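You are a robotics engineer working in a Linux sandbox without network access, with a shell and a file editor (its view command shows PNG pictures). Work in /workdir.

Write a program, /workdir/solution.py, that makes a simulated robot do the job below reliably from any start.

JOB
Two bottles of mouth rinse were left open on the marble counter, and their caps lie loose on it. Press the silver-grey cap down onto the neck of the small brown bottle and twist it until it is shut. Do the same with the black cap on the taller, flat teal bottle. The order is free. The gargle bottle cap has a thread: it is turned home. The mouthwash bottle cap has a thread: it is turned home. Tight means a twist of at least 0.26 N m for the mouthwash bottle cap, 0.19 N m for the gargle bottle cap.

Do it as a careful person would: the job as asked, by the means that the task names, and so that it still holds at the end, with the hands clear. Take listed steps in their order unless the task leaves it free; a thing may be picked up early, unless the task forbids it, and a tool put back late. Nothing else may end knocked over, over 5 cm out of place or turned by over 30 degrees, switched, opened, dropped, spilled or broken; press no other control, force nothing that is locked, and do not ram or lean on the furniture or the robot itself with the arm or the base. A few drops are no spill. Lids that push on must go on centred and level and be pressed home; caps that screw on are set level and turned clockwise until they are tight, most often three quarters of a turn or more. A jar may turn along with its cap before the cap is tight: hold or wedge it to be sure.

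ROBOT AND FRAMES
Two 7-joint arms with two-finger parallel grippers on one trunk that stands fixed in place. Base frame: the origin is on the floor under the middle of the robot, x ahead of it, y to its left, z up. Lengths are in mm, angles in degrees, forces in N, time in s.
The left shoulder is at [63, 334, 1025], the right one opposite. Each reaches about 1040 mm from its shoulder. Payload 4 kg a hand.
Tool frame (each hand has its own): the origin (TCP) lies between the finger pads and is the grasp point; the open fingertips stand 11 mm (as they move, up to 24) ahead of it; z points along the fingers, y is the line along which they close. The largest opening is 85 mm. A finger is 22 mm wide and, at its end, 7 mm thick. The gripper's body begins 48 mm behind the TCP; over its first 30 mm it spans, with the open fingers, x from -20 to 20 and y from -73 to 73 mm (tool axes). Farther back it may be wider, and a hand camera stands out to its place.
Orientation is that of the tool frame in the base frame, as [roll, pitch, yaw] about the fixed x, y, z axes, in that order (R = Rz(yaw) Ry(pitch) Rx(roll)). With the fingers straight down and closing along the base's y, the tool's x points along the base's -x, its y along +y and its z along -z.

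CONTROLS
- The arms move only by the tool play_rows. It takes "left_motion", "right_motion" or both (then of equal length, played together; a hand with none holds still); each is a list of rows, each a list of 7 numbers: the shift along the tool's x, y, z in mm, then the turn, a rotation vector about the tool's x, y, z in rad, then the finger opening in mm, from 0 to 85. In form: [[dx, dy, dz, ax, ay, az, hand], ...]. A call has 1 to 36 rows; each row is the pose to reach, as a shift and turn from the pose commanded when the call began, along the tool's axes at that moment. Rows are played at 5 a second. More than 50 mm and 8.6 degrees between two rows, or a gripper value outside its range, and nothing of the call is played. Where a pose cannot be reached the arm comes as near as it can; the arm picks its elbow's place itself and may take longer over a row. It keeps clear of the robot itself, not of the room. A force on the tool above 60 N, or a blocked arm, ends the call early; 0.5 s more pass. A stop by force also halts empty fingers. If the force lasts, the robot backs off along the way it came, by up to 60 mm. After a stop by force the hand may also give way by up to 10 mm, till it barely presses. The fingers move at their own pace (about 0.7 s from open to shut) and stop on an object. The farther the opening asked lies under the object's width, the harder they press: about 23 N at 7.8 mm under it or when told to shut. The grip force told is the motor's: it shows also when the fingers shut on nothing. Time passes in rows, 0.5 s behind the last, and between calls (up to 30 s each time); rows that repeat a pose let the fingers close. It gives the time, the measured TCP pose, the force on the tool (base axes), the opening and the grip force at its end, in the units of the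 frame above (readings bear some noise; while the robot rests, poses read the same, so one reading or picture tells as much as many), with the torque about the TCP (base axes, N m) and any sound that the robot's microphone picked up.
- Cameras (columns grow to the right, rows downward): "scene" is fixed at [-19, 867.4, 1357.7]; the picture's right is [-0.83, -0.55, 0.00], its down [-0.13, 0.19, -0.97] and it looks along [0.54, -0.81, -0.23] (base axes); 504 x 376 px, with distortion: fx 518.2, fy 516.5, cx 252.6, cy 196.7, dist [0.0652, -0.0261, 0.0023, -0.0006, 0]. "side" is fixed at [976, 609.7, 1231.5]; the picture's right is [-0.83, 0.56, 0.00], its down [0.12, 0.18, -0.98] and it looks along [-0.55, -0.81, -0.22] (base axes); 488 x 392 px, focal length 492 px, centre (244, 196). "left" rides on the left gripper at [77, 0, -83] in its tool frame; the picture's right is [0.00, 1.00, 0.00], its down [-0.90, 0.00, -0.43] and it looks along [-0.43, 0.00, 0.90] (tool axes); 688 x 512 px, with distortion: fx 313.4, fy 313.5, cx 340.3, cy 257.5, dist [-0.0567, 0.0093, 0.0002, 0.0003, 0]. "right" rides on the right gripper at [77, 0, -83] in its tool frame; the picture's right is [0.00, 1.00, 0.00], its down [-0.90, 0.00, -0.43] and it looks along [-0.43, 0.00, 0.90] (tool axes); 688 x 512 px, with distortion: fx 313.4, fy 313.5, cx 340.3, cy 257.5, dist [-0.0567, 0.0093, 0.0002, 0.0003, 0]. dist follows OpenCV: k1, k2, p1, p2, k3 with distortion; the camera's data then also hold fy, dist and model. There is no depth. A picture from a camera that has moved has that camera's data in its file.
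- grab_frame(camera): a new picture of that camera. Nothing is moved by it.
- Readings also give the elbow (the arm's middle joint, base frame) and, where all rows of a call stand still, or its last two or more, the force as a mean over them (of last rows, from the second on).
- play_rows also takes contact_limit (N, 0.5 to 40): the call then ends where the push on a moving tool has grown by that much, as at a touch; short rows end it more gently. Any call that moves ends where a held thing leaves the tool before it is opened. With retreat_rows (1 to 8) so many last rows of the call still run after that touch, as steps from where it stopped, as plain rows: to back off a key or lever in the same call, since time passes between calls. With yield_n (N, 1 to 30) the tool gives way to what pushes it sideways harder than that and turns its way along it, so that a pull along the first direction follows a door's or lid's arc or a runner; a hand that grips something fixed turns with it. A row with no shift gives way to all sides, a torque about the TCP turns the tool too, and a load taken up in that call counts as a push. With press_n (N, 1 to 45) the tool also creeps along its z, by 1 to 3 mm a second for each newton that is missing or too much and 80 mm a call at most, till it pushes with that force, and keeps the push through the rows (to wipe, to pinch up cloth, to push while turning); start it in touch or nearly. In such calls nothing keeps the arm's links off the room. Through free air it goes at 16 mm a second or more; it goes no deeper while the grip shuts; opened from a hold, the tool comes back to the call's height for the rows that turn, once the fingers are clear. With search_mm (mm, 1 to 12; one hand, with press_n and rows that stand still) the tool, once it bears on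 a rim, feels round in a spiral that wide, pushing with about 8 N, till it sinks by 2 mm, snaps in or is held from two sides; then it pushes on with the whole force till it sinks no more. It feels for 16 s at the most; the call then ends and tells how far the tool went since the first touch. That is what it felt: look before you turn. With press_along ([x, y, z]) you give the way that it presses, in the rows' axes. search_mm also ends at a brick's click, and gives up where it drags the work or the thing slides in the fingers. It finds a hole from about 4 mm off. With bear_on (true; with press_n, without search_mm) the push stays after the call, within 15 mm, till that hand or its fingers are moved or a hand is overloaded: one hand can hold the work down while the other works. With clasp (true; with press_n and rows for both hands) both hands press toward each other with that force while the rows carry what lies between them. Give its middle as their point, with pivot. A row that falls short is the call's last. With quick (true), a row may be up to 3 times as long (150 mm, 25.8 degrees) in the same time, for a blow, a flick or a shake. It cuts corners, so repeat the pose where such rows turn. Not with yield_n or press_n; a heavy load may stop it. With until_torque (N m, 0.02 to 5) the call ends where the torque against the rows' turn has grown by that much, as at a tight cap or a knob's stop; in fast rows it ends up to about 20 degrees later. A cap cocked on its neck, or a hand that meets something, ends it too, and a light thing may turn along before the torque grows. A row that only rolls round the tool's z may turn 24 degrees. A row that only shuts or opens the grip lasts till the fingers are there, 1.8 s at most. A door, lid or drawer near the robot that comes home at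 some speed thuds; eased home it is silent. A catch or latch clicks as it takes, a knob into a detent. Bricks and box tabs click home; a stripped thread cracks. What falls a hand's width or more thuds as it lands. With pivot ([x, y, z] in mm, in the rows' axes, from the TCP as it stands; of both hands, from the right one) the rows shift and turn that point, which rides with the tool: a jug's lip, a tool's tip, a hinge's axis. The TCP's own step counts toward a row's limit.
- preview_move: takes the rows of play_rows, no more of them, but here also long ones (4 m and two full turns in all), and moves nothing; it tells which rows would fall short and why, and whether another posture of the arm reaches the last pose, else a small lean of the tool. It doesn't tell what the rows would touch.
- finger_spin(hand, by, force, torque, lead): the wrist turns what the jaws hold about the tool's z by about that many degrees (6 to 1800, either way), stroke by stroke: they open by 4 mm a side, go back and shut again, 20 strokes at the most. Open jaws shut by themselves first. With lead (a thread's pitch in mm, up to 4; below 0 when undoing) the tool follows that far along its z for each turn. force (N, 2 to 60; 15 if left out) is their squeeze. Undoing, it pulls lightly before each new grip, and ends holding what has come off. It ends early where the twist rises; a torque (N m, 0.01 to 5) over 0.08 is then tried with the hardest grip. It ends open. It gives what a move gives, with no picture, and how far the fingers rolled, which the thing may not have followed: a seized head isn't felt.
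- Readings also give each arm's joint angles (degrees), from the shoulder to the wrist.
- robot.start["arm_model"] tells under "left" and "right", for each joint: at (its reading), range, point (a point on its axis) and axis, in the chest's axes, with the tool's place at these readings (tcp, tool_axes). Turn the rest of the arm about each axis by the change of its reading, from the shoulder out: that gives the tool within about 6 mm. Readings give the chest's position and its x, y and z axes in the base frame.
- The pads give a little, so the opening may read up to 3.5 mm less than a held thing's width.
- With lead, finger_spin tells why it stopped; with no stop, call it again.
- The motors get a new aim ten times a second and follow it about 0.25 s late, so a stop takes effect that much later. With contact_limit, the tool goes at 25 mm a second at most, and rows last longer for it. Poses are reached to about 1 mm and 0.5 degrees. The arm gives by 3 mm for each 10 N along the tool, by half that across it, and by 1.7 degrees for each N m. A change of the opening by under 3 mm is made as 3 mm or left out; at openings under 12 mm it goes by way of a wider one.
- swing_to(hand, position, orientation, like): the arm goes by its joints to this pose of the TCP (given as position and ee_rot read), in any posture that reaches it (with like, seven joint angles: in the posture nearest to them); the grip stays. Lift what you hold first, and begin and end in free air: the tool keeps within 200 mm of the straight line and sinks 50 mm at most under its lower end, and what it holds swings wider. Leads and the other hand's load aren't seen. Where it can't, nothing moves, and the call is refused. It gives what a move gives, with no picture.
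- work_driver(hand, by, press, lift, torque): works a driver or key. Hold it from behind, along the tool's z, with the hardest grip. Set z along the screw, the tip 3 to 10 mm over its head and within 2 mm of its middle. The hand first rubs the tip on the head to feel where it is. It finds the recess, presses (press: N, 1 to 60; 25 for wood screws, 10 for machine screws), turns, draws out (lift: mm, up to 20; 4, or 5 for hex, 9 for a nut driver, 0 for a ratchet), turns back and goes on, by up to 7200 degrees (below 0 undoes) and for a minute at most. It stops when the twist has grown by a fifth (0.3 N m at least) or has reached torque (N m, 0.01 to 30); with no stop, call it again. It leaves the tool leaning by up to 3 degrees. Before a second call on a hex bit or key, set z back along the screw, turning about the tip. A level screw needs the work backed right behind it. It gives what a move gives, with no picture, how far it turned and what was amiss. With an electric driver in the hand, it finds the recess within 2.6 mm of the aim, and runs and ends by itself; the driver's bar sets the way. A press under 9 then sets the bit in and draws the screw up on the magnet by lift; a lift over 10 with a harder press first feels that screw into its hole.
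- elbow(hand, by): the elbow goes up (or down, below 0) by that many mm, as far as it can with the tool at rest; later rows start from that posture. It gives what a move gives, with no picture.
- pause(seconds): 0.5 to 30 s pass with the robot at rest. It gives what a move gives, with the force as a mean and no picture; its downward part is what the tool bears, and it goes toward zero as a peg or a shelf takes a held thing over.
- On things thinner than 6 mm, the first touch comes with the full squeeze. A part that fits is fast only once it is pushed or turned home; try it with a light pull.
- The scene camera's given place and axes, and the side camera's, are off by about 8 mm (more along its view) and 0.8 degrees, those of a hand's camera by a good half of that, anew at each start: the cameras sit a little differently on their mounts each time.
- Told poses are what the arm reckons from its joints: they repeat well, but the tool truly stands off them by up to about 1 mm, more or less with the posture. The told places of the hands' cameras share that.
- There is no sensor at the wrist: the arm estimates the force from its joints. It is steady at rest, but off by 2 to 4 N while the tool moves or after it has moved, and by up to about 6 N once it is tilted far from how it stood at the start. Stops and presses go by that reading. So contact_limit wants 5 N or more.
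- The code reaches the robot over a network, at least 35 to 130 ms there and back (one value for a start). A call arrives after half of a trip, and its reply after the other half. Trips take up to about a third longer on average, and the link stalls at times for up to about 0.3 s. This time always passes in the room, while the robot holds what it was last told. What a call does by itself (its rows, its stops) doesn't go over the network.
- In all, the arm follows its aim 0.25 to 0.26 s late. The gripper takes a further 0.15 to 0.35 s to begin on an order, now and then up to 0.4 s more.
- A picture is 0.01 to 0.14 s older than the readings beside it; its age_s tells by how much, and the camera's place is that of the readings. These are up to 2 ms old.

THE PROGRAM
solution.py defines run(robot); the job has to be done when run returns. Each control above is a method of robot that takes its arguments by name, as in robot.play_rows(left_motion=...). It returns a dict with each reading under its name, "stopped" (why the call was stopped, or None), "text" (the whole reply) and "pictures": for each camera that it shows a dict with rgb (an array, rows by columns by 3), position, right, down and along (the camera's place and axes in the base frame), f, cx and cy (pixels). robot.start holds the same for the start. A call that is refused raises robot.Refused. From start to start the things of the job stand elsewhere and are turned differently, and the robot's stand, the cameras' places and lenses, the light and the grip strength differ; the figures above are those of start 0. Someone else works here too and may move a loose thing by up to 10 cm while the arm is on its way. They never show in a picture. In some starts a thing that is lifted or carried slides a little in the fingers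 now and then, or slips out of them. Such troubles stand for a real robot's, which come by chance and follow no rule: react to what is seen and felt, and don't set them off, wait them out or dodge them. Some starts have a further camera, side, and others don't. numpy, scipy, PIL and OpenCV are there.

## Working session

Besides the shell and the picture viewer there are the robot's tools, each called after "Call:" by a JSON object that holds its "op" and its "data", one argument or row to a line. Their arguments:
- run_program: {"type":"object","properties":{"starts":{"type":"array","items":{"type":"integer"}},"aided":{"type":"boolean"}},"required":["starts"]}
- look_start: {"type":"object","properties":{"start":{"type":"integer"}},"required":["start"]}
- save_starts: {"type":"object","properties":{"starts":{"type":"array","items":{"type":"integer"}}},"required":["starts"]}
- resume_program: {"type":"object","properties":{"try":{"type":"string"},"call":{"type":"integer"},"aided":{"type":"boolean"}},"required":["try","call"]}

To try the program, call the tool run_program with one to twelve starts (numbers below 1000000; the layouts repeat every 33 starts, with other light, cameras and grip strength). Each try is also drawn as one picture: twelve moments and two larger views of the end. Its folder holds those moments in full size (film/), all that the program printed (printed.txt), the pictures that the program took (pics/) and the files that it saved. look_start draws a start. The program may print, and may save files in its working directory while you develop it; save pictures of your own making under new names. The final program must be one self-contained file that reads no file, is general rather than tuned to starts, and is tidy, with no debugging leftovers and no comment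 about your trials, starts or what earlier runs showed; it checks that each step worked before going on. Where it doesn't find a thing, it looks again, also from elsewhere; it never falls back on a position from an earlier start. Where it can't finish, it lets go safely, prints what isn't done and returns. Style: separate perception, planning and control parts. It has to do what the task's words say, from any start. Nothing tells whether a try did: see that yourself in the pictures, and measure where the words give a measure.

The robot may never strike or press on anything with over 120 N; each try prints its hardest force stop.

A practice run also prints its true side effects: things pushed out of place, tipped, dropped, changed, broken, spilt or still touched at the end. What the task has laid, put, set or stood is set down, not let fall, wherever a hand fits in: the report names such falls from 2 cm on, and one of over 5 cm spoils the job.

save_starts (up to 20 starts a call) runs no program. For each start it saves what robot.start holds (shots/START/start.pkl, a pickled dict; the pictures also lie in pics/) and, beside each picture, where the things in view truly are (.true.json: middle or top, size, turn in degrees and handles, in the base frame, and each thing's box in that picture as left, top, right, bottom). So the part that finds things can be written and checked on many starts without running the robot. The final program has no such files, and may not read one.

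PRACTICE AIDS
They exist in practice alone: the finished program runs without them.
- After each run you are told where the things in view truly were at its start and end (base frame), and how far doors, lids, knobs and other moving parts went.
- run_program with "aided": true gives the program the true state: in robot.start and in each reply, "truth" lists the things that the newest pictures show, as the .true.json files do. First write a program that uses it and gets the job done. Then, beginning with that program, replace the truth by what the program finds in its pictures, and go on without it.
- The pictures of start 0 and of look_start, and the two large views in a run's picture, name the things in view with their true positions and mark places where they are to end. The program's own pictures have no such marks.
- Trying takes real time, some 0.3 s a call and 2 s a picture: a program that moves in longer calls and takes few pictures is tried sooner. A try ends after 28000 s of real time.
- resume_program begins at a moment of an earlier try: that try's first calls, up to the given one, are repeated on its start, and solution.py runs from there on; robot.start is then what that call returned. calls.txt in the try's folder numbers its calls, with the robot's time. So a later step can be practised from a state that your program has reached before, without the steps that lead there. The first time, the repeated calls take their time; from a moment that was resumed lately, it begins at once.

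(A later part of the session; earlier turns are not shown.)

```bash
cd /workdir; cat src/30_planning.py
```

```text
# ======================================================================================
# Planning: which hand takes what from where, and along which paths
# ======================================================================================

MARGINS = (14.0, 5.0)      # room kept around the hand: the first that can be had
ROOMY = 35.0               # more room than this is no better
CARRY_LIFT = 14.0
CAP_OPENING = 62.0
CAP_GRIP_HEIGHT, CAP_GRIP_LEAD = 12.0, 14.0
CAP_BELOW_TCP = CAP_GRIP_HEIGHT + CAP_GRIP_LEAD
HOVER_GAP = 7.0
STROKE = 104.0             # the capping hand's turn, half of it to either side of the holder's heading
# Ways to take a thing, as (pitch, height of the grip, how far its axis lies ahead of the TCP).
CAP_WAYS = [(90.0, CAP_GRIP_HEIGHT, CAP_GRIP_LEAD), (72.0, 14.5, CAP_GRIP_LEAD), (55.0, 16.5, CAP_GRIP_LEAD)]
BOTTLE_WAYS = {GARGLE: [(20.0, 60.0, 6.0), (40.0, 66.0, 10.0), (55.0, 68.0, 16.0)],
               MOUTHWASH: [(15.0, 140.0, 10.0), (32.0, 140.0, 16.0), (45.0, 142.0, 20.0)]}
TWISTS = (0.0, -8.0, 8.0, -15.0, 15.0, -21.0, 21.0)    # the jaws square a flat bottle up


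def rest_pose(hand):
    return make_pose((500.0, 320.0 * SIDE[hand], 1180.0), 0.0, 50.0)


def start_pose(hand, pitch):
    """Where a reach begins: a level hand needs its wrist bent the other way than at rest."""
    if pitch > 45.0:
        return rest_pose(hand)
    return make_pose((620.0, 270.0 * SIDE[hand], 1170.0), -15.0 * SIDE[hand], 10.0)


def survey_poses(hand, elsewhere):
    """Three poses from which a hand overlooks the counter, out of two such sets."""
    usual = [(540, 150, 1135, -10, 40), (640, 110, 1150, 0, 65), (660, 290, 1150, -60, 50)]
    others = [(520, 60, 1150, 12, 48), (590, 200, 1170, -25, 62), (690, 230, 1145, -35, 55)]
    return np.array(others if elsewhere else usual) * (1, SIDE[hand], 1, SIDE[hand], 1)


def arm_span(hand, poses):
    """From the shoulder to the wrist."""
    return poses[..., :3] - WRIST_TO_TCP * tool_axes(poses)[..., 2] - SHOULDER[hand]


def in_reach(hand, poses):
    """Whether the arm has these poses within its length and its wrist's range, elbow up."""
    span = arm_span(hand, poses)
    length, outward = np.linalg.norm(span, axis=-1, keepdims=True), unit(span)
    cosine = np.clip((length ** 2 + FOREARM ** 2 - UPPER_ARM ** 2) / (2 * length * FOREARM), -1, 1)
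    forearm = outward * cosine - unit(UP - outward * outward[..., 2:]) * np.sqrt(1 - cosine ** 2)
    bend = np.degrees(np.arccos(np.clip((forearm * tool_axes(poses)[..., 2]).sum(-1), -1, 1)))
    twist = np.abs(poses[..., 3] - bearing(span))
    return (length[..., 0] > 270) & (length[..., 0] < 724) & (bend < 113) & (twist < 150)


def sample(path, step=15.0):
    """Poses along a path, so that no part of the hand moves much more than a step between two."""
    poses = [path[0][None]]
    for a, b in zip(path, path[1:]):
        travel = np.linalg.norm((b - a)[:3]) + 3.0 * np.linalg.norm((b - a)[3:])
        poses.append(np.linspace(a, b, int(travel / step) + 2)[1:])
    return np.vstack(poses)


def path_length(path):
    return sum(np.linalg.norm((b - a) * (1, 1, 1, 2, 2)) for a, b in zip(path, path[1:]))


class Space:
    """The room that one hand has. It may come close to the thing `near`; `load` is what it
    carries, as points in the tool frame; `partner` is the other hand's pose and opening."""

    def __init__(self, world, hand, opening, near=None, load=None, partner=None):
        self.world, self.hand, self.near, self.partner = world, hand, near, partner
        self.own = len(hand_points(opening))
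        self.points = hand_points(opening) if load is None else np.vstack([hand_points(opening), load])

    def room(self, poses):
        """The least gap around the hand for each pose; below zero where the pose won't do."""
        gaps = np.full(len(poses), -1.0)
        reached = np.flatnonzero(in_reach(self.hand, poses))
        for part in np.array_split(reached, len(reached) // 100 + 1) if len(reached) else ():
            gaps[part] = self.gaps(poses[part])
        return gaps

    def along(self, path):
        poses = sample(path)
        if not in_reach(self.hand, poses).all():
            return -1.0
        coarse = self.gaps(poses[::4]).min()
        return coarse if coarse < min(MARGINS) else self.gaps(poses).min()

    def placed(self, poses):
        return self.points @ np.swapaxes(tool_axes(poses), 1, 2) + poses[:, None, :3]

    def gaps(self, poses):
        points = self.placed(poses)
        own = points[:, :self.own]
        gaps = np.minimum(self.world.clutter.distance(points).min(axis=1), ROOMY)
        fouled = ((own[..., 0] > self.world.edge - 10) & (own[..., 2] < self.world.top + 2.5)).any(axis=1)
        for shape, thing in self.world.things.items():
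            if shape == self.near:
                fouled |= thing.distance(own).min(axis=1) < 2.5
            else:
                gaps = np.minimum(gaps, thing.distance(points).min(axis=1))
        if self.partner is not None:
            pose, opening = self.partner
            local = (points - pose[:3]) @ tool_axes(pose)
            lows, highs = np.swapaxes(hand_boxes(opening), 0, 1)
            close = ((local > lows.min(0) - ROOMY) & (local < highs.max(0) + ROOMY)).all(axis=-1)
            outside = np.maximum(np.maximum(lows - local[close][:, None], local[close][:, None] - highs), 0)
            np.minimum.at(gaps, np.nonzero(close)[0], np.linalg.norm(outside, axis=-1).min(axis=1) - 4.0)
        return np.where(fouled, -1.0, gaps)


@dataclass(frozen=True, eq=False)
class Grasp:
    """A way to take a thing: the path runs from the start pose over `above` and the stand-off
    to the grip. `twist` is the turn that the closing jaws give to a flat bottle."""
    hand: str
    thing: Thing
    opening: float
    path: list
    twist: float = 0.0
    cost: float = 0.0

    @property
    def grip(self):
        return self.path[-1]

    @property
    def load(self):
        """Points on the held thing in the tool frame, whether the jaws square it up or not."""
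        held = [replace(self.thing, yaw=self.thing.yaw + twist).points() for twist in {0.0, self.twist}]
        return (np.vstack(held) - self.grip[:3]) @ tool_axes(self.grip)

    def pose_at(self, foot, heading):
        """The hand's pose with the held thing standing on `foot`."""
        offset = Rotation.from_euler("z", heading - self.grip[3], degrees=True).apply(
            self.grip[:3] - self.thing.foot)
        return make_pose((*(foot + offset)[:2], self.grip[2]), heading, self.grip[4])

    def lowered(self, pose):
        """This pose of the hand, at the height where the held thing stands."""
        return shifted(pose, (self.grip[2] - pose[2]) * UP)

    def thing_at(self, pose):
        """The held thing, with the hand at this pose."""
        turn = pose[3] - self.grip[3]
        offset = Rotation.from_euler("z", turn, degrees=True).apply(self.thing.foot - self.grip[:3])
        return replace(self.thing, foot=pose[:3] + offset, yaw=self.thing.yaw + self.twist + turn)

    def aimed_at(self, seen):
        """The same grasp, of the thing as it is seen now."""
        grip = self.pose_at(seen.foot, self.grip[3] + seen.yaw - self.thing.yaw)
        return replace(self, thing=seen, path=[*self.path[:-1], shifted(grip, (seen.foot - self.thing.foot) * UP)])

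    def carrying(self, world, partner=None):
        shape = self.thing.shape
        return Space(world.without(shape), self.hand, shape.width, load=self.load, partner=partner)


def grip_pose(thing, heading, pitch, height, lead):
    """The pose that has the thing's axis, at this height, `lead` ahead of the TCP."""
    pose = make_pose(thing.foot + height * UP, heading, pitch)
    return shifted(pose, -lead * tool_axes(pose)[:, 2])


def way_down(space, pose, margin):
    """A free path from the start pose to this one, from above, or None."""
    start = start_pose(space.hand, pose[4])
    homeward = level(bearing(SHOULDER[space.hand] - pose[:3]))
    for pull, height in itertools.product((0, 60, 120, 180), (290, 220, 150)):
        above = shifted(pose, pull * homeward + max(space.world.top + height - pose[2], 0) * UP)
        if space.along([above, pose]) >= margin and space.along([start, above]) >= margin:
            return [start, above, pose]
    return None


def way_in(space, grip, margin):
    """A free path from the start pose over a stand-off to a grip pose, with its room, or None."""
    back = -tool_axes(grip)[:, 2]
    offs = [(45, 0)] if space.near in CAPS else [(85, 10), (55, 60), (10, 115)]
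    for behind, over in offs:
        stand_off = shifted(grip, behind * back + over * UP)
        room = space.along([stand_off, grip])
        path = room >= margin and way_down(space, stand_off, min(room, margin + 8))
        if path:
            return [*path, grip], room
    return None


def way_out(space, pose, between_fingers):
    """A path back to the start pose, as free as can be had."""
    for margin in (*MARGINS, 0.0):
        if between_fingers:
            path = (way_in(space, pose, margin) or [None])[0]
        else:
            path = way_down(space, pose, margin)
        if path:
            return path[::-1]
    back = shifted(pose, -(30.0 if between_fingers else 0.0) * tool_axes(pose)[:, 2])
    homeward = level(bearing(SHOULDER[space.hand] - pose[:3]))
    above = shifted(back, 90 * homeward * (pose[4] > 60) + max(space.world.top + 270 - back[2], 0) * UP)
    return [pose, back, above, start_pose(space.hand, pose[4])]


def grasps(world, hand, shape, ways, margin, partner=None, facing=None):
    """Grasps of a thing, best first. `ways` lists (pitch, grip height, lead); `facing` is the
    heading liked best, by default the one straight out from the shoulder."""
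    thing = world.things[shape]
    outward = bearing(thing.foot - SHOULDER[hand])
    if shape.is_flat:
        headings = [(wrap(thing.yaw + end + twist), twist) for end in (0, 180) for twist in TWISTS]
    else:
        headings = [(outward + turn, 0.0) for turn in range(-120, 121, 10)]
    opening = CAP_OPENING if shape in CAPS else WIDE_OPEN
    space = Space(world, hand, opening, near=shape, partner=partner)
    options = [(grip_pose(thing, heading, *way), twist, 6.0 * rank)
               for rank, way in enumerate(ways) for heading, twist in headings]
    rooms = space.room(np.array([pose for pose, _, _ in options]))
    liked = outward if facing is None else facing
    costs = [0.15 * abs(pose[3] - liked) + 0.6 * abs(twist) + extra - room
             + 20.0 * sum(path_length([pose, failed]) < 30.0 for failed in world.failed)
             for (pose, twist, extra), room in zip(options, rooms)]
    for index in np.argsort(costs)[:12]:
        found = way_in(space, options[index][0], margin) if rooms[index] >= margin else None
        if found:
            path, room = found
            yield Grasp(hand, thing, opening, path, options[index][1],
                        costs[index] + rooms[index] - room)


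@dataclass(frozen=True, eq=False)
class Move:
    """Take a thing with `grasp`, lift it, carry it through the poses of `path` and set it down."""
    grasp: Grasp
    path: list
    lift: float

    @property
    def end(self):
        return shifted(self.path[-1], -self.lift * UP)

    def poses_from(self, grip):
        """The path for a grip that isn't quite the planned one."""
        first = shifted(grip, self.lift * UP)
        return [first, *(shifted(pose, (first - pose)[2] * UP) for pose in self.path[1:])]


def plan_carry(world, grasp, end, margin, detours=True):
    """A move low over the counter, to a pose that has the held thing standing, or None."""
    space = grasp.carrying(world)
    for lift in (CARRY_LIFT, CAP_HEIGHT + margin + 2):
        a, b = shifted(grasp.grip, lift * UP), shifted(end, lift * UP)
        if space.along([a, b]) >= margin:
            return Move(grasp, [a, b], lift)
        if not detours:
            return None
        vias = np.array([make_pose(a[:3] + reach * level(turn), heading, a[4])
                         for reach in (40, 80, 130, 190) for turn in np.arange(0.0, 360.0, 22.5)
                         for heading in {a[3], (a[3] + b[3]) / 2, b[3]}])
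        vias = vias[[grasp.thing_at(via).foot[0] > world.edge + 30 for via in vias]]
        vias = vias[space.room(vias) >= margin]
        for via in sorted(vias, key=lambda via: path_length([a, via, b]))[:40]:
            if space.along([a, via]) >= margin and space.along([via, b]) >= margin:
                return Move(grasp, [a, via, b], lift)
    return None


def hover_pose(bottle, heading):
    """Where the capping hand has the cap just over the neck."""
    return make_pose(bottle.foot + (bottle.shape.height + HOVER_GAP + CAP_BELOW_TCP) * UP, heading, 90.0)


def can_pick(hand, cap):
    pick = grip_pose(cap, 0.0, 90.0, CAP_GRIP_HEIGHT, CAP_GRIP_LEAD)
    return in_reach(hand, shifted(pick, 45 * UP))


def plan_fetch(world, job, holder, hold, margin):
    """The capping hand's grasp of the cap and its path to the held bottle's neck, or None.
    It arrives with its fingers to the left and right of the cap as the holder's camera sees it."""
    capper, partner = OTHER[holder], (hold, job.bottle.width)
    hover = hover_pose(world.things[job.bottle], hold[3])
    closing_in = Space(world.without(job.cap), capper, job.cap.width, job.bottle, partner=partner)
    for grasp in itertools.islice(grasps(world, capper, job.cap, CAP_WAYS[:1], margin, partner, hold[3]), 2):
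        space = grasp.carrying(world, partner)
        lifted = shifted(grasp.grip, 12 * UP)
        vias = np.array([make_pose(hover[:3] + reach * level(turn), heading, 90.0)
                         for reach in (70, 100, 130) for turn in np.arange(0.0, 360.0, 20.0)
                         for heading in (hover[3], lifted[3])])
        vias = vias[vias[:, 0] > world.edge + 15]
        vias = vias[space.room(vias) >= margin]
        for via in sorted(vias, key=lambda via: path_length([lifted, via, hover]))[:16]:
            if space.along([lifted, via]) >= margin and closing_in.along([via, hover]) >= margin:
                return grasp, [lifted, via, hover]
    return None


def plan_regrip(world, job, holder, hold):
    """The capping hand's grasp of a cap that already sits on the held bottle's neck."""
    bottle = world.things[job.bottle]
    space = Space(world, OTHER[holder], CAP_OPENING, job.bottle, partner=(hold, job.bottle.width))
    grip = grip_pose(job.seated_cap(bottle), hold[3], *CAP_WAYS[0])
    for margin in MARGINS:
        path = way_down(space, shifted(hover_pose(bottle, hold[3]), 8 * UP), margin)
        if path:
            return Grasp(OTHER[holder], job.seated_cap(bottle), CAP_OPENING, [*path, grip])
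    raise Trouble(f"there is no room to reach the {job.cap.name} on its bottle")


def stations(world, job, grasp, margin):
    """Poses in which this grasp holds the bottle where the other hand can cap it, with costs."""
    capper = OTHER[grasp.hand]
    rest = world.without(job.bottle).without(job.cap)
    turning = Space(rest, capper, CAP_OPENING)
    found = []
    for inset, y in itertools.product((36, 46, 58, 75, 100), np.arange(-260.0, 261.0, 20.0)):
        bottle = Thing(job.bottle, np.array([world.edge + inset, y, world.top]))
        hover = hover_pose(bottle, 0.0)
        if not in_reach(capper, hover):
            continue
        sweep = np.array([shifted(hover_pose(bottle, turn), -25 * UP) for turn in range(-150, 151, 30)])
        room = turning.gaps(sweep).min()
        if room < margin:
            continue
        strain = max(np.linalg.norm(arm_span(capper, hover)) - 695, 0)
        for heading in -SIDE[grasp.hand] * np.arange(-10.0, 91.0, 10.0):
            pose = grasp.pose_at(bottle.foot, heading)
            turns = np.array([hover_pose(bottle, heading + way * STROKE / 2) for way in (-1, 1)])
            if in_reach(capper, turns).all() and grasp.thing_at(pose).points()[:, 0].min() > world.edge + 5:
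                found.append((pose, 0.1 * path_length([grasp.grip, pose]) + 0.6 * max(70 - inset, 0)
                              + 0.5 * strain - 0.5 * room))
    if not found:
        return []
    rooms = grasp.carrying(world).room(np.array([pose for pose, _ in found]))
    ranked = [(pose, cost - room) for (pose, cost), room in zip(found, rooms) if room >= margin]
    return [pose for pose, _ in sorted(ranked, key=lambda station: station[1])]


def spread(poses, count, apart):
    """The first poses of a list that aren't much like an earlier one."""
    chosen = []
    for pose in poses:
        if len(chosen) < count and all(path_length([pose, other]) >= apart for other in chosen):
            chosen.append(pose)
    return chosen


def plan_holds(world, job, holder, margin):
    """Moves by which this hand brings the bottle to a station, best first. If the world has the
    cap in it, the other hand must be able to fetch that, too."""
    cap = world.things.get(job.cap)
    if cap and not can_pick(OTHER[holder], cap):
        return
    for grasp in itertools.islice(grasps(world, holder, job.bottle, job.holds, margin), 2):
        options = [hold for hold in stations(world, job, grasp, margin)
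                   if not cap or grasp.thing_at(hold).distance(cap.foot) > 55]
        blocked = []
        for hold in spread(options, 16, apart=25.0):
            if not cap or plan_fetch(world.with_thing(grasp.thing_at(hold)), job, holder, hold, margin):
                move = plan_carry(world, grasp, hold, margin, detours=False)
                if move:
                    yield move
                else:
                    blocked.append(hold)
        yield from filter(None, (plan_carry(world, grasp, hold, margin) for hold in blocked[:4]))


def plan_shift(world, shape, places, margin, headings, accept=None):
    """How one hand takes a thing to one of these places (the earlier the better) and leaves it
    there. `headings` gives a grasp's possible headings at the end; `accept` judges the result."""
    for way in (CAP_WAYS if shape in CAPS else BOTTLE_WAYS[shape]) if places else ():
        options = [grasp for hand in HANDS
                   for grasp in itertools.islice(grasps(world, hand, shape, [way], margin), 3)]
        for grasp in sorted(options, key=lambda grasp: grasp.cost):
            ends = np.array([grasp.pose_at(place, heading) for place in places for heading in headings(grasp)])
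            ends = ends[Space(world.without(shape), grasp.hand, grasp.opening, load=grasp.load).room(ends) >= margin]
            for end in spread(ends, 4, apart=45.0 if accept else 8.0):
                after = world.with_thing(grasp.thing_at(end))
                can_leave = way_in(Space(after, grasp.hand, grasp.opening, near=shape), end, margin)
                move = can_leave and plan_carry(world, grasp, end, margin)
                if move and (accept is None or accept(after)):
                    return move
    return None


def free_places(world, shape, insets, apart):
    """Places near the counter's edge and away from the other things, the nearest first."""
    places = [np.array([world.edge + inset, y, world.top])
              for inset in insets for y in np.arange(-330.0, 331.0, 30.0)]
    places = [place for place in places if world.clutter.distance(place + 15 * UP) > 50 and all(
        other.distance(place) > apart for other in world.without(shape).things.values())]
    return sorted(places, key=lambda place: np.linalg.norm(place - world.things[shape].foot))


def plan_cap_shift(world, job, holder, margin):
    """How the cap gets to where it is out of the bottle's way, and can be fetched during the hold."""
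    caps = [Thing(job.cap, place) for place in free_places(world, job.cap, (42, 62, 90, 120), 65)
            if can_pick(OTHER[holder], Thing(job.cap, place + (8, 0, 0)))]
    for hold in itertools.islice(plan_holds(world.without(job.cap), job, holder, margin), 16):
        swept = hold.grasp.carrying(world).placed(sample([*hold.grasp.path[2:], *hold.path], 30.0))
        held = hold.grasp.thing_at(hold.end)
        places = (cap.foot for cap in caps
                  if held.distance(cap.foot) > 70 and cap.distance(swept).min() > margin + 6
                  and plan_fetch(world.with_thing(held).with_thing(cap), job, holder, hold.end, margin + 3))
        move = plan_shift(world, job.cap, list(itertools.islice(places, 3)), margin,
                          lambda grasp: (grasp.grip[3], -30.0 * SIDE[grasp.hand]))
        if move:
            return move
    return None


def plan_start(world, job, holder, margin):
    """With the bottle where it is: the move to a station or, failing that, the cap's move that
    clears the way to one. None if there is neither."""
    for hand in (holder, OTHER[holder]):
        for move in plan_holds(world, job, hand, margin):
            return move
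    return plan_cap_shift(world, job, holder, margin) if job.cap in world.things else None


def plan_job(world, job):
    """The next move for a bottle that isn't shut yet, and whether it is the one for capping.
    Otherwise it puts the cap or the bottle where capping becomes possible."""
    bottle, cap = world.things.get(job.bottle), world.things.get(job.cap)
    if not bottle or not (cap or bottle.capped):
        raise Trouble(f"the {(job.cap if bottle else job.bottle).name} doesn't show")
    holder = max(HANDS, key=lambda hand: np.linalg.norm((cap or bottle).foot - SHOULDER[hand]))
    for margin in MARGINS:
        move = plan_start(world, job, holder, margin)
        if move:
            return move, move.grasp.thing is bottle
        move = plan_shift(world, job.bottle, free_places(world, job.bottle, (90, 125, 160), 80), margin,
                          lambda grasp: (-10.0 * SIDE[holder], -30.0 * SIDE[grasp.hand]),
                          lambda after: plan_start(after, job, holder, margin))
        if move:
            return move, False
    raise Trouble(f"there is no room to take the {job.bottle.name} and its cap")


def plan_return(world, home):
    """The move that takes a bottle back to where it stood, or right next to that."""
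    for margin, (reach, slack) in itertools.product(MARGINS, ((0, 0), (12, 10), (28, 18))):
        places = [home.foot] + [home.foot + reach * level(turn) for turn in np.arange(0.0, 360.0, 45.0) if reach]

        def headings(grasp):
            heading = grasp.grip[3] + wrap(home.yaw - grasp.thing.yaw - grasp.twist)
            return sorted({heading, heading - slack, heading + slack}, key=lambda h: abs(h - heading))

        move = plan_shift(world, home.shape, places, margin, headings)
        if move:
            return move
    raise Trouble(f"there is no room to put the {home.shape.name} back")
```

```bash
cd /workdir; cat src/40_control.py src/50_job.py
```

```text
# ======================================================================================
# Control: the arms, the fingers and the cameras
# ======================================================================================

TRAVEL, CAREFUL, GENTLE = 170.0, 90.0, 55.0      # mean speeds in mm/s
ROWS_PER_SECOND, MAX_ROWS = 5, 36
TOUCH, BUMP = 10.0, 14.0                         # contact limits in N
GIVE = 1.7                                       # degrees by which an arm gives for each N m


class Arm:
    """One arm with its hand. `readings` is shared by both arms and kept up to date by each."""

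    def __init__(self, robot, hand, readings):
        self.robot, self.hand, self.readings = robot, hand, readings
        self.opening = WIDE_OPEN
        self.heading = 0.0

    def read(self, name):
        return np.array(self.readings[f"{self.hand}_{name}"], dtype=float)

    @property
    def position(self):
        return self.read("position")

    @property
    def axes(self):
        return Rotation.from_euler("xyz", self.read("ee_rot"), degrees=True).as_matrix()

    @property
    def pose(self):
        _, y, z = self.axes.T
        heading = self.heading + wrap(bearing(np.cross(UP, y)) - self.heading)
        return make_pose(self.position, heading, np.degrees(np.arctan2(-z[2], z @ level(heading))))

    @property
    def width(self):
        return float(self.read("gripper_width"))

    @property
    def strain(self):
        """The torque about the upright on the resting hand, but for an offset. It is told by how
        far the arm gives, which is steadier than the arm's own estimate."""
        return self.pose[3] / GIVE

    def call(self, control, **arguments):
        try:
            reply = getattr(self.robot, control)(**arguments)
        except self.robot.Refused as refusal:
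            raise Trouble(f"the {self.hand} arm refused a move: {refusal}") from refusal
        self.readings.update(reply)
        return reply

    def play(self, steps, **options):
        """Plays rows, given as shift and turn in the tool's axes; the fingers keep their order."""
        rows = [[*map(float, step), float(self.opening)] for step in steps]
        return self.call("play_rows", **{f"{self.hand}_motion": rows}, **options)

    def swing(self, pose):
        """Goes by the joints, through free air, into the posture that has the elbow up."""
        angles = Rotation.from_matrix(tool_axes(pose)).as_euler("xyz", degrees=True)
        wrist_bend = 50.0 if pose[4] > 45.0 else -45.0
        self.call("swing_to", hand=self.hand, position=pose[:3].tolist(), orientation=angles.tolist(),
                  like=[0.0, 10.0, 0.0, 100.0, 0.0, wrist_bend, 0.0])
        self.heading = pose[3]
        self.expect(pose)

    def steer(self, pose, speed=GENTLE, **options):
        """Moves straight to a pose, easing in and out. Returns why it stopped early, or None."""
        start, position, axes = self.pose, self.position, self.axes
        change = pose - start
        seconds = max(np.linalg.norm(change[:3]) / speed, np.linalg.norm(change[3:]) / min(0.3 * speed, 25.0))
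        count = int(np.ceil(seconds * ROWS_PER_SECOND)) + 1
        if count > MAX_ROWS:
            return self.steer(start + change / 2, speed, **options) or self.steer(pose, speed, **options)
        shares = np.arange(1, count + 1) / count
        poses = start + (shares ** 2 * (3 - 2 * shares))[:, None] * change
        turns = Rotation.from_matrix(axes.T @ tool_axes(poses)).as_rotvec()
        reply = self.play(np.hstack([(poses[:, :3] - position) @ axes, turns]), **options)
        self.heading = (start[3] + pose[3]) / 2
        return reply["stopped"]

    def move(self, pose, speed=GENTLE, **options):
        """Moves straight to a pose, and makes up for it if the arm's aim lay off, as after a press."""
        for _ in range(2):
            stopped = self.steer(pose, speed, **options)
            if stopped:
                raise Trouble(f"the {self.hand} hand was {stopped}")
            if np.linalg.norm(pose[:3] - self.position) < 2.5:
                break
        self.expect(pose)

    def follow(self, path, speed, **options):
        for pose in path:
            if path_length([self.pose, pose]) > 1.5:
                self.move(pose, speed, **options)

    def roll(self, angle, pivot=np.zeros(3), **options):
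        """Turns about the tool's z through a point of the tool frame, clockwise for a hand that
        points down."""
        count = int(np.ceil(abs(angle) / 8.0))
        turns = Rotation.from_euler("z", np.linspace(0, angle, count + 1)[1:, None], degrees=True)
        stopped = self.play(np.hstack([pivot - turns.apply(pivot), turns.as_rotvec()]), **options)["stopped"]
        if stopped:
            raise Trouble(f"the {self.hand} hand was {stopped}")

    def press(self, force, seconds):
        self.play([np.zeros(6)] * round(seconds * ROWS_PER_SECOND), press_n=force)

    def wait(self, seconds):
        self.call("pause", seconds=seconds)

    def expect(self, pose):
        miss = pose - self.pose
        if np.linalg.norm(miss[:3]) > 9.0 or np.linalg.norm(miss[3:]) > 4.0:
            raise Trouble(f"the {self.hand} hand fell short of its aim by {np.linalg.norm(miss[:3]):.0f} mm")

    def set_fingers(self, opening):
        self.opening = opening
        self.play([np.zeros(6)])

    def holds(self, shape):
        """Whether the fingers are shut on something of this width; a flat thing may be askew in them."""
        return self.opening < shape.width and -5.0 < self.width - shape.width < (11.0 if shape.is_flat else 4.0)

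    def grip(self, shape):
        self.set_fingers(0.0)
        if abs(self.width - shape.width) > 2.0:
            self.wait(1.0)
        if not self.holds(shape):
            raise Trouble(f"the fingers shut to {self.width:.0f} mm, which isn't the {shape.name}")

    def picture(self):
        """A picture from the hand at rest, with the tool's position and axes and the opening."""
        self.wait(0.5)
        reply = self.robot.grab_frame(camera=self.hand)
        return reply["pictures"][self.hand], self.position, self.axes, self.width



# ======================================================================================
# The job
# ======================================================================================

SEAT_FORCE = 8.0
MOST_STROKES = 5           # a cap that still turns freely after these has missed the thread
SEAL_TWIST = 0.13          # from here on, a cap counts as resisting
WANTED_RESERVE, LEAST_RESERVE = 0.17, 0.08      # over the twist asked: the torque is an estimate
LOOK_EVERY = 40.0          # on the way down to a bottle, which someone may move meanwhile
PATIENCE = 6               # setbacks after which a cap is given up
ROUNDS = 24


class Handler:
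    """Looks at things, takes, carries and leaves them, and keeps the picture of the world."""

    def __init__(self, robot):
        readings = dict(robot.start)
        self.arms = {hand: Arm(robot, hand, readings) for hand in HANDS}
        self.eyes = Eyes()
        self.world = None
        self.homes = {}        # bottle: where it stood when it was first taken
        self.grasps = {}       # hand: its grasp, from the first move till it has withdrawn
        self.trails = {}       # hand: the way back to where its load can be set down

    def look(self, hand):
        return self.eyes.prepare(View(hand, *self.arms[hand].picture()))

    def survey(self, elsewhere):
        views = []
        for hand, arm in self.arms.items():
            for pose in survey_poses(hand, elsewhere):
                arm.move(pose, TRAVEL)
                views.append(View(hand, *arm.picture()))
            arm.swing(rest_pose(hand))
        self.world = self.eyes.survey(views, self.world)

    def aim(self, grasp, close=False, slack=15.0):
        """Looks at the thing again and returns the grasp, set right by what is seen."""
        shape = grasp.thing.shape
        seen = self.eyes.track(self.look(grasp.hand), grasp.thing, close)
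        if seen is None or np.linalg.norm(seen.foot - grasp.thing.foot) > slack:
            raise Trouble(f"the {shape.name} isn't where it was")
        if close and grasp.grip[4] < 25.0:
            self.world = self.world.levelled(seen.foot[2])
        self.world = self.world.with_thing(seen)
        self.grasps[grasp.hand] = grasp.aimed_at(seen)
        return self.grasps[grasp.hand]

    def approach(self, grasp):
        """Takes the open hand to a grasp's stand-off, with an eye on a bottle that it goes for."""
        arm, thing = self.arms[grasp.hand], grasp.thing
        start, above, stand_off, _ = grasp.path
        arm.swing(start)
        arm.set_fingers(grasp.opening)
        self.grasps[grasp.hand] = grasp
        arm.follow([above], TRAVEL)
        legs = 1 if thing.shape in CAPS else int(path_length([above, stand_off]) / LOOK_EVERY) + 1
        for pose in np.linspace(above, stand_off, legs + 1)[1:]:
            if thing.shape not in CAPS and self.eyes.has_gone(self.look(grasp.hand), thing):
                raise Trouble(f"the {thing.shape.name} isn't where it was")
            arm.follow([pose], CAREFUL, contact_limit=BUMP)

    def take(self, grasp):
        self.approach(grasp)
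        stand_off = grasp.path[-2]
        for share in (0.5, 1.0):
            grasp = self.aim(grasp)
            self.arms[grasp.hand].move(stand_off + share * (grasp.grip - stand_off), contact_limit=BUMP)
        return self.close_on(self.aim(grasp, close=True))

    def close_on(self, grasp):
        arm, shape = self.arms[grasp.hand], grasp.thing.shape
        arm.follow([grasp.grip], GENTLE)
        arm.grip(shape)
        self.trails[grasp.hand] = []
        if shape not in CAPS:
            self.homes.setdefault(shape, grasp.thing)
        return grasp

    def as_it_stands(self, grasp):
        """The grasp of a thing that has just been set down, from where the hand is."""
        pose = self.arms[grasp.hand].pose
        return replace(grasp, thing=self.world.things[grasp.thing.shape], path=[pose], twist=0.0)

    def carry(self, grasp, poses):
        arm = self.arms[grasp.hand]
        for pose in poses:
            arm.move(pose, GENTLE)
            if not arm.holds(grasp.thing.shape):
                raise Trouble(f"the {grasp.thing.shape.name} left the fingers")
            self.trails[grasp.hand].append(pose)

    def set_down(self, grasp):
        """Lowers the held thing till it stands, and eases the fingers off it."""
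        arm = self.arms[grasp.hand]
        pose = grasp.lowered(arm.pose)
        arm.steer(shifted(pose, -0.5 * UP), 12.0, contact_limit=TOUCH)
        arm.set_fingers(grasp.thing.shape.width + 9.0)
        del self.trails[grasp.hand]
        self.world = self.world.with_thing(grasp.thing_at(pose))
        arm.move(pose)

    def bring(self, grasp, move):
        self.carry(grasp, move.poses_from(grasp.grip))
        self.set_down(grasp)

    def put_back(self, grasp):
        """Takes a carried thing back the way it came. One that has slipped out is below the hand."""
        arm = self.arms[grasp.hand]
        arm.wait(1.0)
        if arm.holds(grasp.thing.shape):
            self.carry(grasp, self.trails[grasp.hand][::-1])
            self.set_down(grasp)
        else:
            self.world = self.world.with_thing(grasp.thing_at(grasp.lowered(arm.pose)))
            del self.trails[grasp.hand]

    def withdraw(self, hand):
        """Puts back what the hand still carries, and takes it to its rest."""
        arm, grasp = self.arms[hand], self.grasps.get(hand)
        if hand in self.trails:
            self.put_back(grasp)
        if grasp:
            arm.set_fingers(grasp.opening)
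            shape, other = grasp.thing.shape, self.arms[OTHER[hand]]
            space = Space(self.world, hand, grasp.opening, shape, partner=(other.pose, round(other.width)))
            thing = self.world.things.get(shape)
            path = way_out(space, arm.pose, thing is not None and thing.distance(arm.position) < 25.0)
            arm.follow(path[1:2], GENTLE)
            arm.follow(path[2:], TRAVEL)
            del self.grasps[hand]
        arm.swing(rest_pose(hand))
        arm.set_fingers(WIDE_OPEN)

    def shift(self, move):
        self.bring(self.take(move.grasp), move)
        self.withdraw(move.grasp.hand)

    def hold_at_station(self, move):
        """Brings a bottle to its station and grips it anew, since it may have slid on the way."""
        grasp = self.take(move.grasp)
        way_back = replace(move, path=move.poses_from(grasp.grip)[::-1])
        station = move.grasp.thing_at(move.end).foot
        for _ in range(3):
            self.bring(grasp, move)
            grasp = self.close_on(self.aim(self.as_it_stands(grasp), close=True, slack=TRACKING_REACH))
            self.aim(grasp, close=True)
            grasp = self.grasps[grasp.hand] = self.as_it_stands(grasp)
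            end = grasp.pose_at(station, move.end[3])
            if np.linalg.norm((end - grasp.grip)[:4]) < 6.0:
                break
            move = Move(grasp, [grasp.grip, end], CARRY_LIFT)
        return grasp, way_back


class Capping:
    """Puts a job's cap on its bottle, which one hand holds at a station with the grasp `hold`."""

    def __init__(self, handler, job, hold):
        self.handler, self.job, self.bottle, self.heading = handler, job, hold.thing, hold.grip[3]
        self.holder, self.capper = handler.arms[hold.hand], handler.arms[OTHER[hold.hand]]
        self.seat = None       # the capper's pose on the neck's axis
        self.trail = []        # the way that the cap has come

    def fetch(self):
        handler, job = self.handler, self.job
        fetches = (plan_fetch(handler.world, job, self.holder.hand, self.holder.pose, margin) for margin in MARGINS)
        for grasp, path in filter(None, fetches):
            grasp = handler.take(grasp)
            handler.world = handler.world.without(job.cap)
            return handler.carry(grasp, [shifted(grasp.grip, CARRY_LIFT * UP), *path[1:]])
        raise Trouble(f"there is no room to fetch the {job.cap.name}")

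    def find_on_neck(self):
        """Takes up the work on a cap that is on the neck already."""
        grasp = plan_regrip(self.handler.world, self.job, self.holder.hand, self.holder.pose)
        self.handler.approach(grasp)
        self.capper.move(grasp.grip, contact_limit=BUMP)
        self.seat = grasp.grip

    def centre(self, aside):
        """Brings the cap's rim just over the neck, as the holder's camera sees both. Returns the
        rim's middle in the capper's tool frame."""
        target = self.bottle.foot + (self.bottle.shape.height + HOVER_GAP) * UP + aside * level(self.heading)
        below = CAP_BELOW_TCP
        for _ in range(5):
            views = [self.handler.look(arm.hand) for arm in (self.holder, self.capper)]
            rim, offset = self.handler.eyes.held_cap(*views, self.job.cap, below)
            if np.linalg.norm((target - rim) * (1, 1, 0.4)) < 1.3:
                return offset @ self.capper.axes
            below = -offset[2]
            self.capper.move(shifted(self.capper.pose, target - rim), contact_limit=BUMP)
        raise Trouble(f"the {self.job.cap.name} doesn't come to rest over the neck")

    def set_on(self, aside):
        """Presses the cap down onto the neck, and turns it under that push so that the thread catches."""
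        capper, rim = self.capper, self.centre(aside)
        capper.roll(-STROKE / 2, rim)
        self.trail = self.handler.trails.pop(capper.hand)
        capper.press(SEAT_FORCE, seconds=2.8)
        capper.roll(STROKE, rim, press_n=SEAT_FORCE)
        self.seat = make_pose(capper.position + capper.axes @ rim + CAP_BELOW_TCP * UP, self.heading, 90.0)

    def lift_off(self):
        self.grip_anew(0.0)
        self.capper.move(hover_pose(self.bottle, self.heading), contact_limit=TOUCH)
        self.handler.trails[self.capper.hand] = self.trail

    def grip_anew(self, turn):
        self.capper.set_fingers(CAP_OPENING)
        self.capper.move(make_pose(self.seat[:3], self.heading + turn, 90.0), TRAVEL)
        self.capper.grip(self.job.cap)

    def stroke(self, wanted):
        """Turns the cap clockwise, by small steps once it resists, till the twist is as wanted or the
        stroke is at its end. Returns the greatest twist that has come through to the holder."""
        self.grip_anew(STROKE / 2)
        relaxed, turned, twist = self.holder.strain, 0.0, 0.0
        while twist < wanted and turned < STROKE - 4.0:
            step = 10.0 if twist < SEAL_TWIST else 3.0
            self.capper.roll(step)
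            turned += step
            twist = max(twist, relaxed - self.holder.strain)
        return twist

    def screw_home(self):
        """Turns the cap on, stroke by stroke, and returns the greatest twist that it has borne."""
        wanted, twist = self.job.tight + WANTED_RESERVE, 0.0
        for _ in range(MOST_STROKES):
            twist = max(twist, self.stroke(wanted))
            if twist >= wanted:
                break
        return twist

    def run(self):
        cap, asides = self.job.cap, [0.0, 2.0, -2.0]
        if self.bottle.capped:
            self.find_on_neck()
        else:
            self.fetch()
            self.set_on(0.0)
        while (twist := self.screw_home()) < SEAL_TWIST and asides:
            print(f"the {cap.name} turns freely; setting it on anew")
            self.lift_off()
            self.set_on(asides.pop(0))
        self.capper.set_fingers(CAP_OPENING)
        self.capper.move(shifted(self.capper.pose, 22.0 * UP))
        if twist < self.job.tight + LEAST_RESERVE:
            raise Trouble(f"the {cap.name} doesn't get tight")
        print(f"the {cap.name} is tight: it has borne a twist of {twist:.2f} N m")


class Worker:
    """Goes round by round: looks over the counter, and does the next thing that is left to do."""

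    def __init__(self, robot):
        self.handler = Handler(robot)
        self.shut = set()
        self.setbacks = dict.fromkeys(JOBS, 0)

    def is_shut(self, job):
        bottle = self.handler.world.things.get(job.bottle) if self.handler.world else None
        return job in self.shut and bottle is not None and bottle.capped

    def is_home(self, job):
        home = self.handler.homes.get(job.bottle)
        bottle = home and self.handler.world.things.get(job.bottle)
        return not home or (bottle is not None and np.linalg.norm(bottle.foot - home.foot) < 35.0
                            and abs(wrap(bottle.yaw - home.yaw)) < 26.0)

    def wants_cap(self, job):
        return not self.is_shut(job) and self.setbacks[job] < PATIENCE

    def wants_return(self, job):
        return not self.is_home(job) and self.setbacks[job] < PATIENCE + 2

    def advance(self, job):
        handler = self.handler
        if not self.wants_cap(job):
            return handler.shift(plan_return(handler.world, handler.homes[job.bottle]))
        move, for_capping = plan_job(handler.world, job)
        if not for_capping:
            return handler.shift(move)
        hold, way_back = handler.hold_at_station(move)
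        Capping(handler, job, hold).run()
        self.shut.add(job)
        handler.withdraw(OTHER[hold.hand])
        handler.bring(hold, way_back)
        handler.withdraw(hold.hand)

    def let_go(self):
        """Withdraws both hands, the later one first; tells whether they have come clear."""
        handler = self.handler
        busy = list(handler.grasps)[::-1]
        if busy:
            handler.world = replace(handler.world, failed=(*handler.world.failed, handler.grasps[busy[0]].grip))
        for hand in dict.fromkeys([*busy, *HANDS]):
            for _ in range(3):
                try:
                    handler.withdraw(hand)
                    break
                except Trouble as trouble:
                    print(trouble)
        return not handler.grasps

    def work(self):
        for hand, arm in self.handler.arms.items():
            arm.swing(rest_pose(hand))
        for _ in range(ROUNDS):
            job = None
            try:
                self.handler.survey(elsewhere=sum(self.setbacks.values()) % 2 == 1)
                left = [job for job in JOBS if self.wants_cap(job) or self.wants_return(job)]
                if not left:
                    break
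                job = min(left, key=lambda job: self.setbacks[job] // 2)
                self.advance(job)
            except Trouble as trouble:
                print(f"{trouble}; letting go and looking again")
                for each in [job] if job else JOBS:
                    self.setbacks[each] += 1
                if not self.let_go():
                    break

    def report(self):
        for job in JOBS:
            if not self.is_shut(job):
                print(f"not done: the {job.cap.name} isn't tight on its bottle")
            if not self.is_home(job):
                print(f"not done: the {job.bottle.name} isn't back at its place")


def run(robot):
    worker = Worker(robot)
    worker.work()
    worker.report()
```

```bash
cd /workdir; cat tools/sum.sh; cat tools/mk.sh; cat tools/p.sh; ls tools; tools/sum.sh 021 | head -80; cat tools/dev*.py | head -120
```

```text
#!/bin/bash
# short account of runs: sum.sh 020
cd /workdir
for d in runs/$1_start*; do echo "== $d $(tail -1 $d/calls.txt)"; grep -n '>>>' $d/log.txt | cut -c1-170; grep ' PIC ' $d/log.txt | head -6 | tr ' ' '\n' | grep -E '^(g|m)\[' | sort -u | head -2 | tr '\n' ' '; echo -n ' -> ';  grep ' PIC ' $d/log.txt | tail -6 | tr ' ' '\n' | grep -E '^(g|m)C?\[' | sort -u | tr '\n' ' '; echo; done
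#!/bin/bash
cd /workdir
case $1 in
 truth) (cat src/10_models.py; sed -n '/^CLUT/,/return Clutter/p' tools/tw.py; cat tools/truth_eyes.py src/30_planning.py src/40_control.py src/50_job.py tools/dev.py) > solution.py;;
 dev) cat src/*.py tools/dev.py > solution.py;;
 final) cat src/*.py > solution.py;;
esac
python3 -c "import ast;ast.parse(open('/workdir/solution.py').read())" && wc -l solution.py
#!/bin/bash
cd /workdir; t=$1; shift; cat src/10*.py src/20*.py src/30*.py tools/off.py tools/$t.py > /tmp/p_$t.py; OMP_NUM_THREADS=1 OPENBLAS_NUM_THREADS=1 python3 /tmp/p_$t.py "$@"
ba.py
ba2.py
ba3.py
c1.py
dev.py
e2.py
e3.py
e4.py
e5.py
f1.py
geo.py
h1.py
k1.py
k10.py
k11.py
k12.py
k13.py
k14.py
k15.py
k16.py
k17.py
k18.py
k19.py
k2.py
k3.py
k4.py
k5.py
k6.py
k7.py
k8.py
k9.py
layouts.json
lib.py
maps.pkl
mk.sh
off.py
p.sh
sheet.py
slide.py
sum.sh
t.sh
t1.py
t2.py
truth_eyes.py
tw.py
v1.py
v2.py
v3.py
v4.py
x.sh
x1.py
x2.py
== runs/021_start13 617 1082.1 s swing_to
109:>>> the gargle bottle cap is tight: it has borne a twist of 0.47 N m
140:>>> the gargle bottle doesn't show; letting go and looking again
203:>>> the left hand fell short of its aim by 18 mm; letting go and looking again
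225:>>> the gargle bottle doesn't show; letting go and looking again
249:>>> the left hand fell short of its aim by 19 mm; letting go and looking again
271:>>> the gargle bottle doesn't show; letting go and looking again
295:>>> the left hand fell short of its aim by 18 mm; letting go and looking again
317:>>> the gargle bottle doesn't show; letting go and looking again
480:>>> the mouthwash bottle cap is tight: it has borne a twist of 0.65 N m
g[785,107,904]y125t0 m[802,-58,945]y47t0  -> gC[787,108,968]y-63t0 g[787,108,904]y124t0 mC[802,-58,1050]y-36t0 m[802,-58,945]y48t0 
== runs/021_start15 348 612.2 s swing_to
115:>>> the gargle bottle cap is tight: it has borne a twist of 0.63 N m
248:>>> the mouthwash bottle cap is tight: it has borne a twist of 0.47 N m
g[724,61,904]y158t0 m[767,-118,945]y-65t0  -> gC[725,61,968]y-27t0 g[725,61,904]y158t0 mC[767,-117,1050]y-65t0 m[767,-117,945]y-65t0 
== runs/021_start17 460 787.4 s swing_to
169:>>> the gargle bottle cap is tight: it has borne a twist of 0.59 N m
396:>>> the mouthwash bottle cap is tight: it has borne a twist of 0.48 N m
g[810,64,904]y102t0 m[769,-140,945]y142t0  -> gC[809,65,968]y-16t0 g[809,65,904]y102t0 mC[769,-141,1050]y-72t0 m[769,-141,945]y142t0 
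== runs/021_start2 282 460.6 s swing_to
112:>>> the gargle bottle cap is tight: it has borne a twist of 0.47 N m
236:>>> the mouthwash bottle cap is tight: it has borne a twist of 0.47 N m
g[722,122,904]y-131t0 m[679,-38,945]y-47t0  -> gC[722,123,968]y-67t0 g[722,123,904]y-130t0 mC[679,-38,1050]y-35t0 m[679,-38,945]y-47t0 
== runs/021_start6 378 678.4 s swing_to
116:>>> the gargle bottle cap is tight: it has borne a twist of 0.59 N m
273:>>> the mouthwash bottle cap is tight: it has borne a twist of 0.48 N m
g[788,15,904]y-119t0 m[756,-115,945]y89t0  -> gC[788,15,968]y-82t0 g[788,15,904]y-118t0 mC[742,-115,1050]y-71t0 m[742,-115,945]y100t0 

# ---------------- development wrapper (never part of the final program) ----------------
import pickle, traceback
np.set_printoptions(precision=1, suppress=True, linewidth=200)
class _Spy:
    def __init__(s, robot):
        s._r = robot; s.start = robot.start; s.Refused = robot.Refused; s.truth = {}; s.n = 0; s.st = dict(robot.start)
        s.log = open('log.txt', 'w'); s.shots = open('shots.pkls', 'wb'); s._note(robot.start)
    def _note(s, r):
        for t in r.get('truth') or []: s.truth[t['name']] = t
    def __getattr__(s, name):
        def f(**kw):
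            import inspect
            s.n += 1
            where = '/'.join(fr.function for fr in inspect.stack(0)[1:12][::-1] if fr.function not in ('call', 'play', 'steer', 'work', 'run', 'step', 'picture', 'look', '<module>', 'move', 'f', 'advance', 'main', 'follow') and fr.function[0] != '_')
            try: r = getattr(s._r, name)(**kw)
            except Exception as e:
                print(s.n, where, name, 'EXC', e, file=s.log, flush=True); raise
            s._note(r); s.st.update(r)
            if name == 'grab_frame':
                h = kw['camera']; p = dict(r['pictures'][h]); p['png'] = cv2.imencode('.png', p.pop('rgb'))[1]
                pickle.dump(dict(n=s.n, cam=h, tag=where, pic=p, truth=r.get('truth'), state={k: v for k, v in s.st.items() if k not in ('pictures', 'truth', 'text', 'arm_model')}), s.shots); s.shots.flush()
                tt = [f"{t['name'][:1]}{'C' if 'cap' in t['name'] else ''}{t['centre']}y{t.get('yaw')}t{t.get('tilt')}".replace('.0', '').replace(' ', '') for t in r.get('truth') or [] if t['name'].startswith(('gargle b', 'mouthwash'))]
                print(s.n, where, 'PIC', h, *tt, file=s.log, flush=True)
            elif name != 'pause':
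                h = kw.get('hand') or ('left' if 'left_motion' in kw else 'right'); st = s.st
                ex = [l for l in r['text'].split('\n') if not l.startswith(('left_', 'right_', 'chest', 'time')) and 'joints allow' not in l]
                o = {k: v for k, v in kw.items() if k in ('press_n', 'contact_limit', 'until_torque')}
                print(s.n, f"{st['time']:.0f}s", where, h[0], o or '', 'p', np.array(st[h + '_position']), 'F', np.array(st[h + '_force']), 'Mz', st[h + '_moment'][2], st[OTHER[h] + '_moment'][2], 'oy', round(float(bearing(Rotation.from_euler('xyz', st[OTHER[h] + '_ee_rot'], degrees=True).as_matrix()[:, 1])), 1), 'w', st[h + '_gripper_width'], 'j', np.round(st[h + '_joint angles']).astype(int), ex or '', file=s.log, flush=True)
            return r
        return f
_run = run
def run(robot):
    global SPY
    SPY = _Spy(robot)
    import builtins
    _p = builtins.print
    def pr(*a, **k):
        _p(*a, **k)
        if 'file' not in k: _p('>>>', *a, file=SPY.log, flush=True)
    globals()['print'] = pr
    def wrapf(name):
        g = getattr(Eyes, name)
        def w(*a, **k):
            r = g(*a, **k)
            if name == 'track':
                th = a[1]; t = SPY.truth.get(th.shape.name)
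                d = lambda x: (x.foot - [*t['centre'][:2], t['foot_top_z'][0]]) if t else ''
                print('    track', th.shape.name, 'None' if r is None else f"moved {r.foot - th.foot} {r.yaw - th.yaw:.1f} err {d(r)} e {edge_scores(a[0], r, np.zeros((1, 3)), 0.2)[0]:.2f} c {colour_support([a[0]], r):.2f}", file=SPY.log)
            elif name == 'survey':
                print('    world', round(r.top, 1), r.edge, *[f"{t.shape.name[:1]}{'C' if t.shape in CAPS else '+' * t.capped}{t.foot[:2]}{t.yaw:.0f}" for t in r.things.values()], file=SPY.log)
            else: print('   ', name, r, file=SPY.log)
            return r
        setattr(Eyes, name, w if name == 'survey' else staticmethod(w))
    for n in ('track', 'held_cap', 'survey'): wrapf(n)
    _run(SPY)
```

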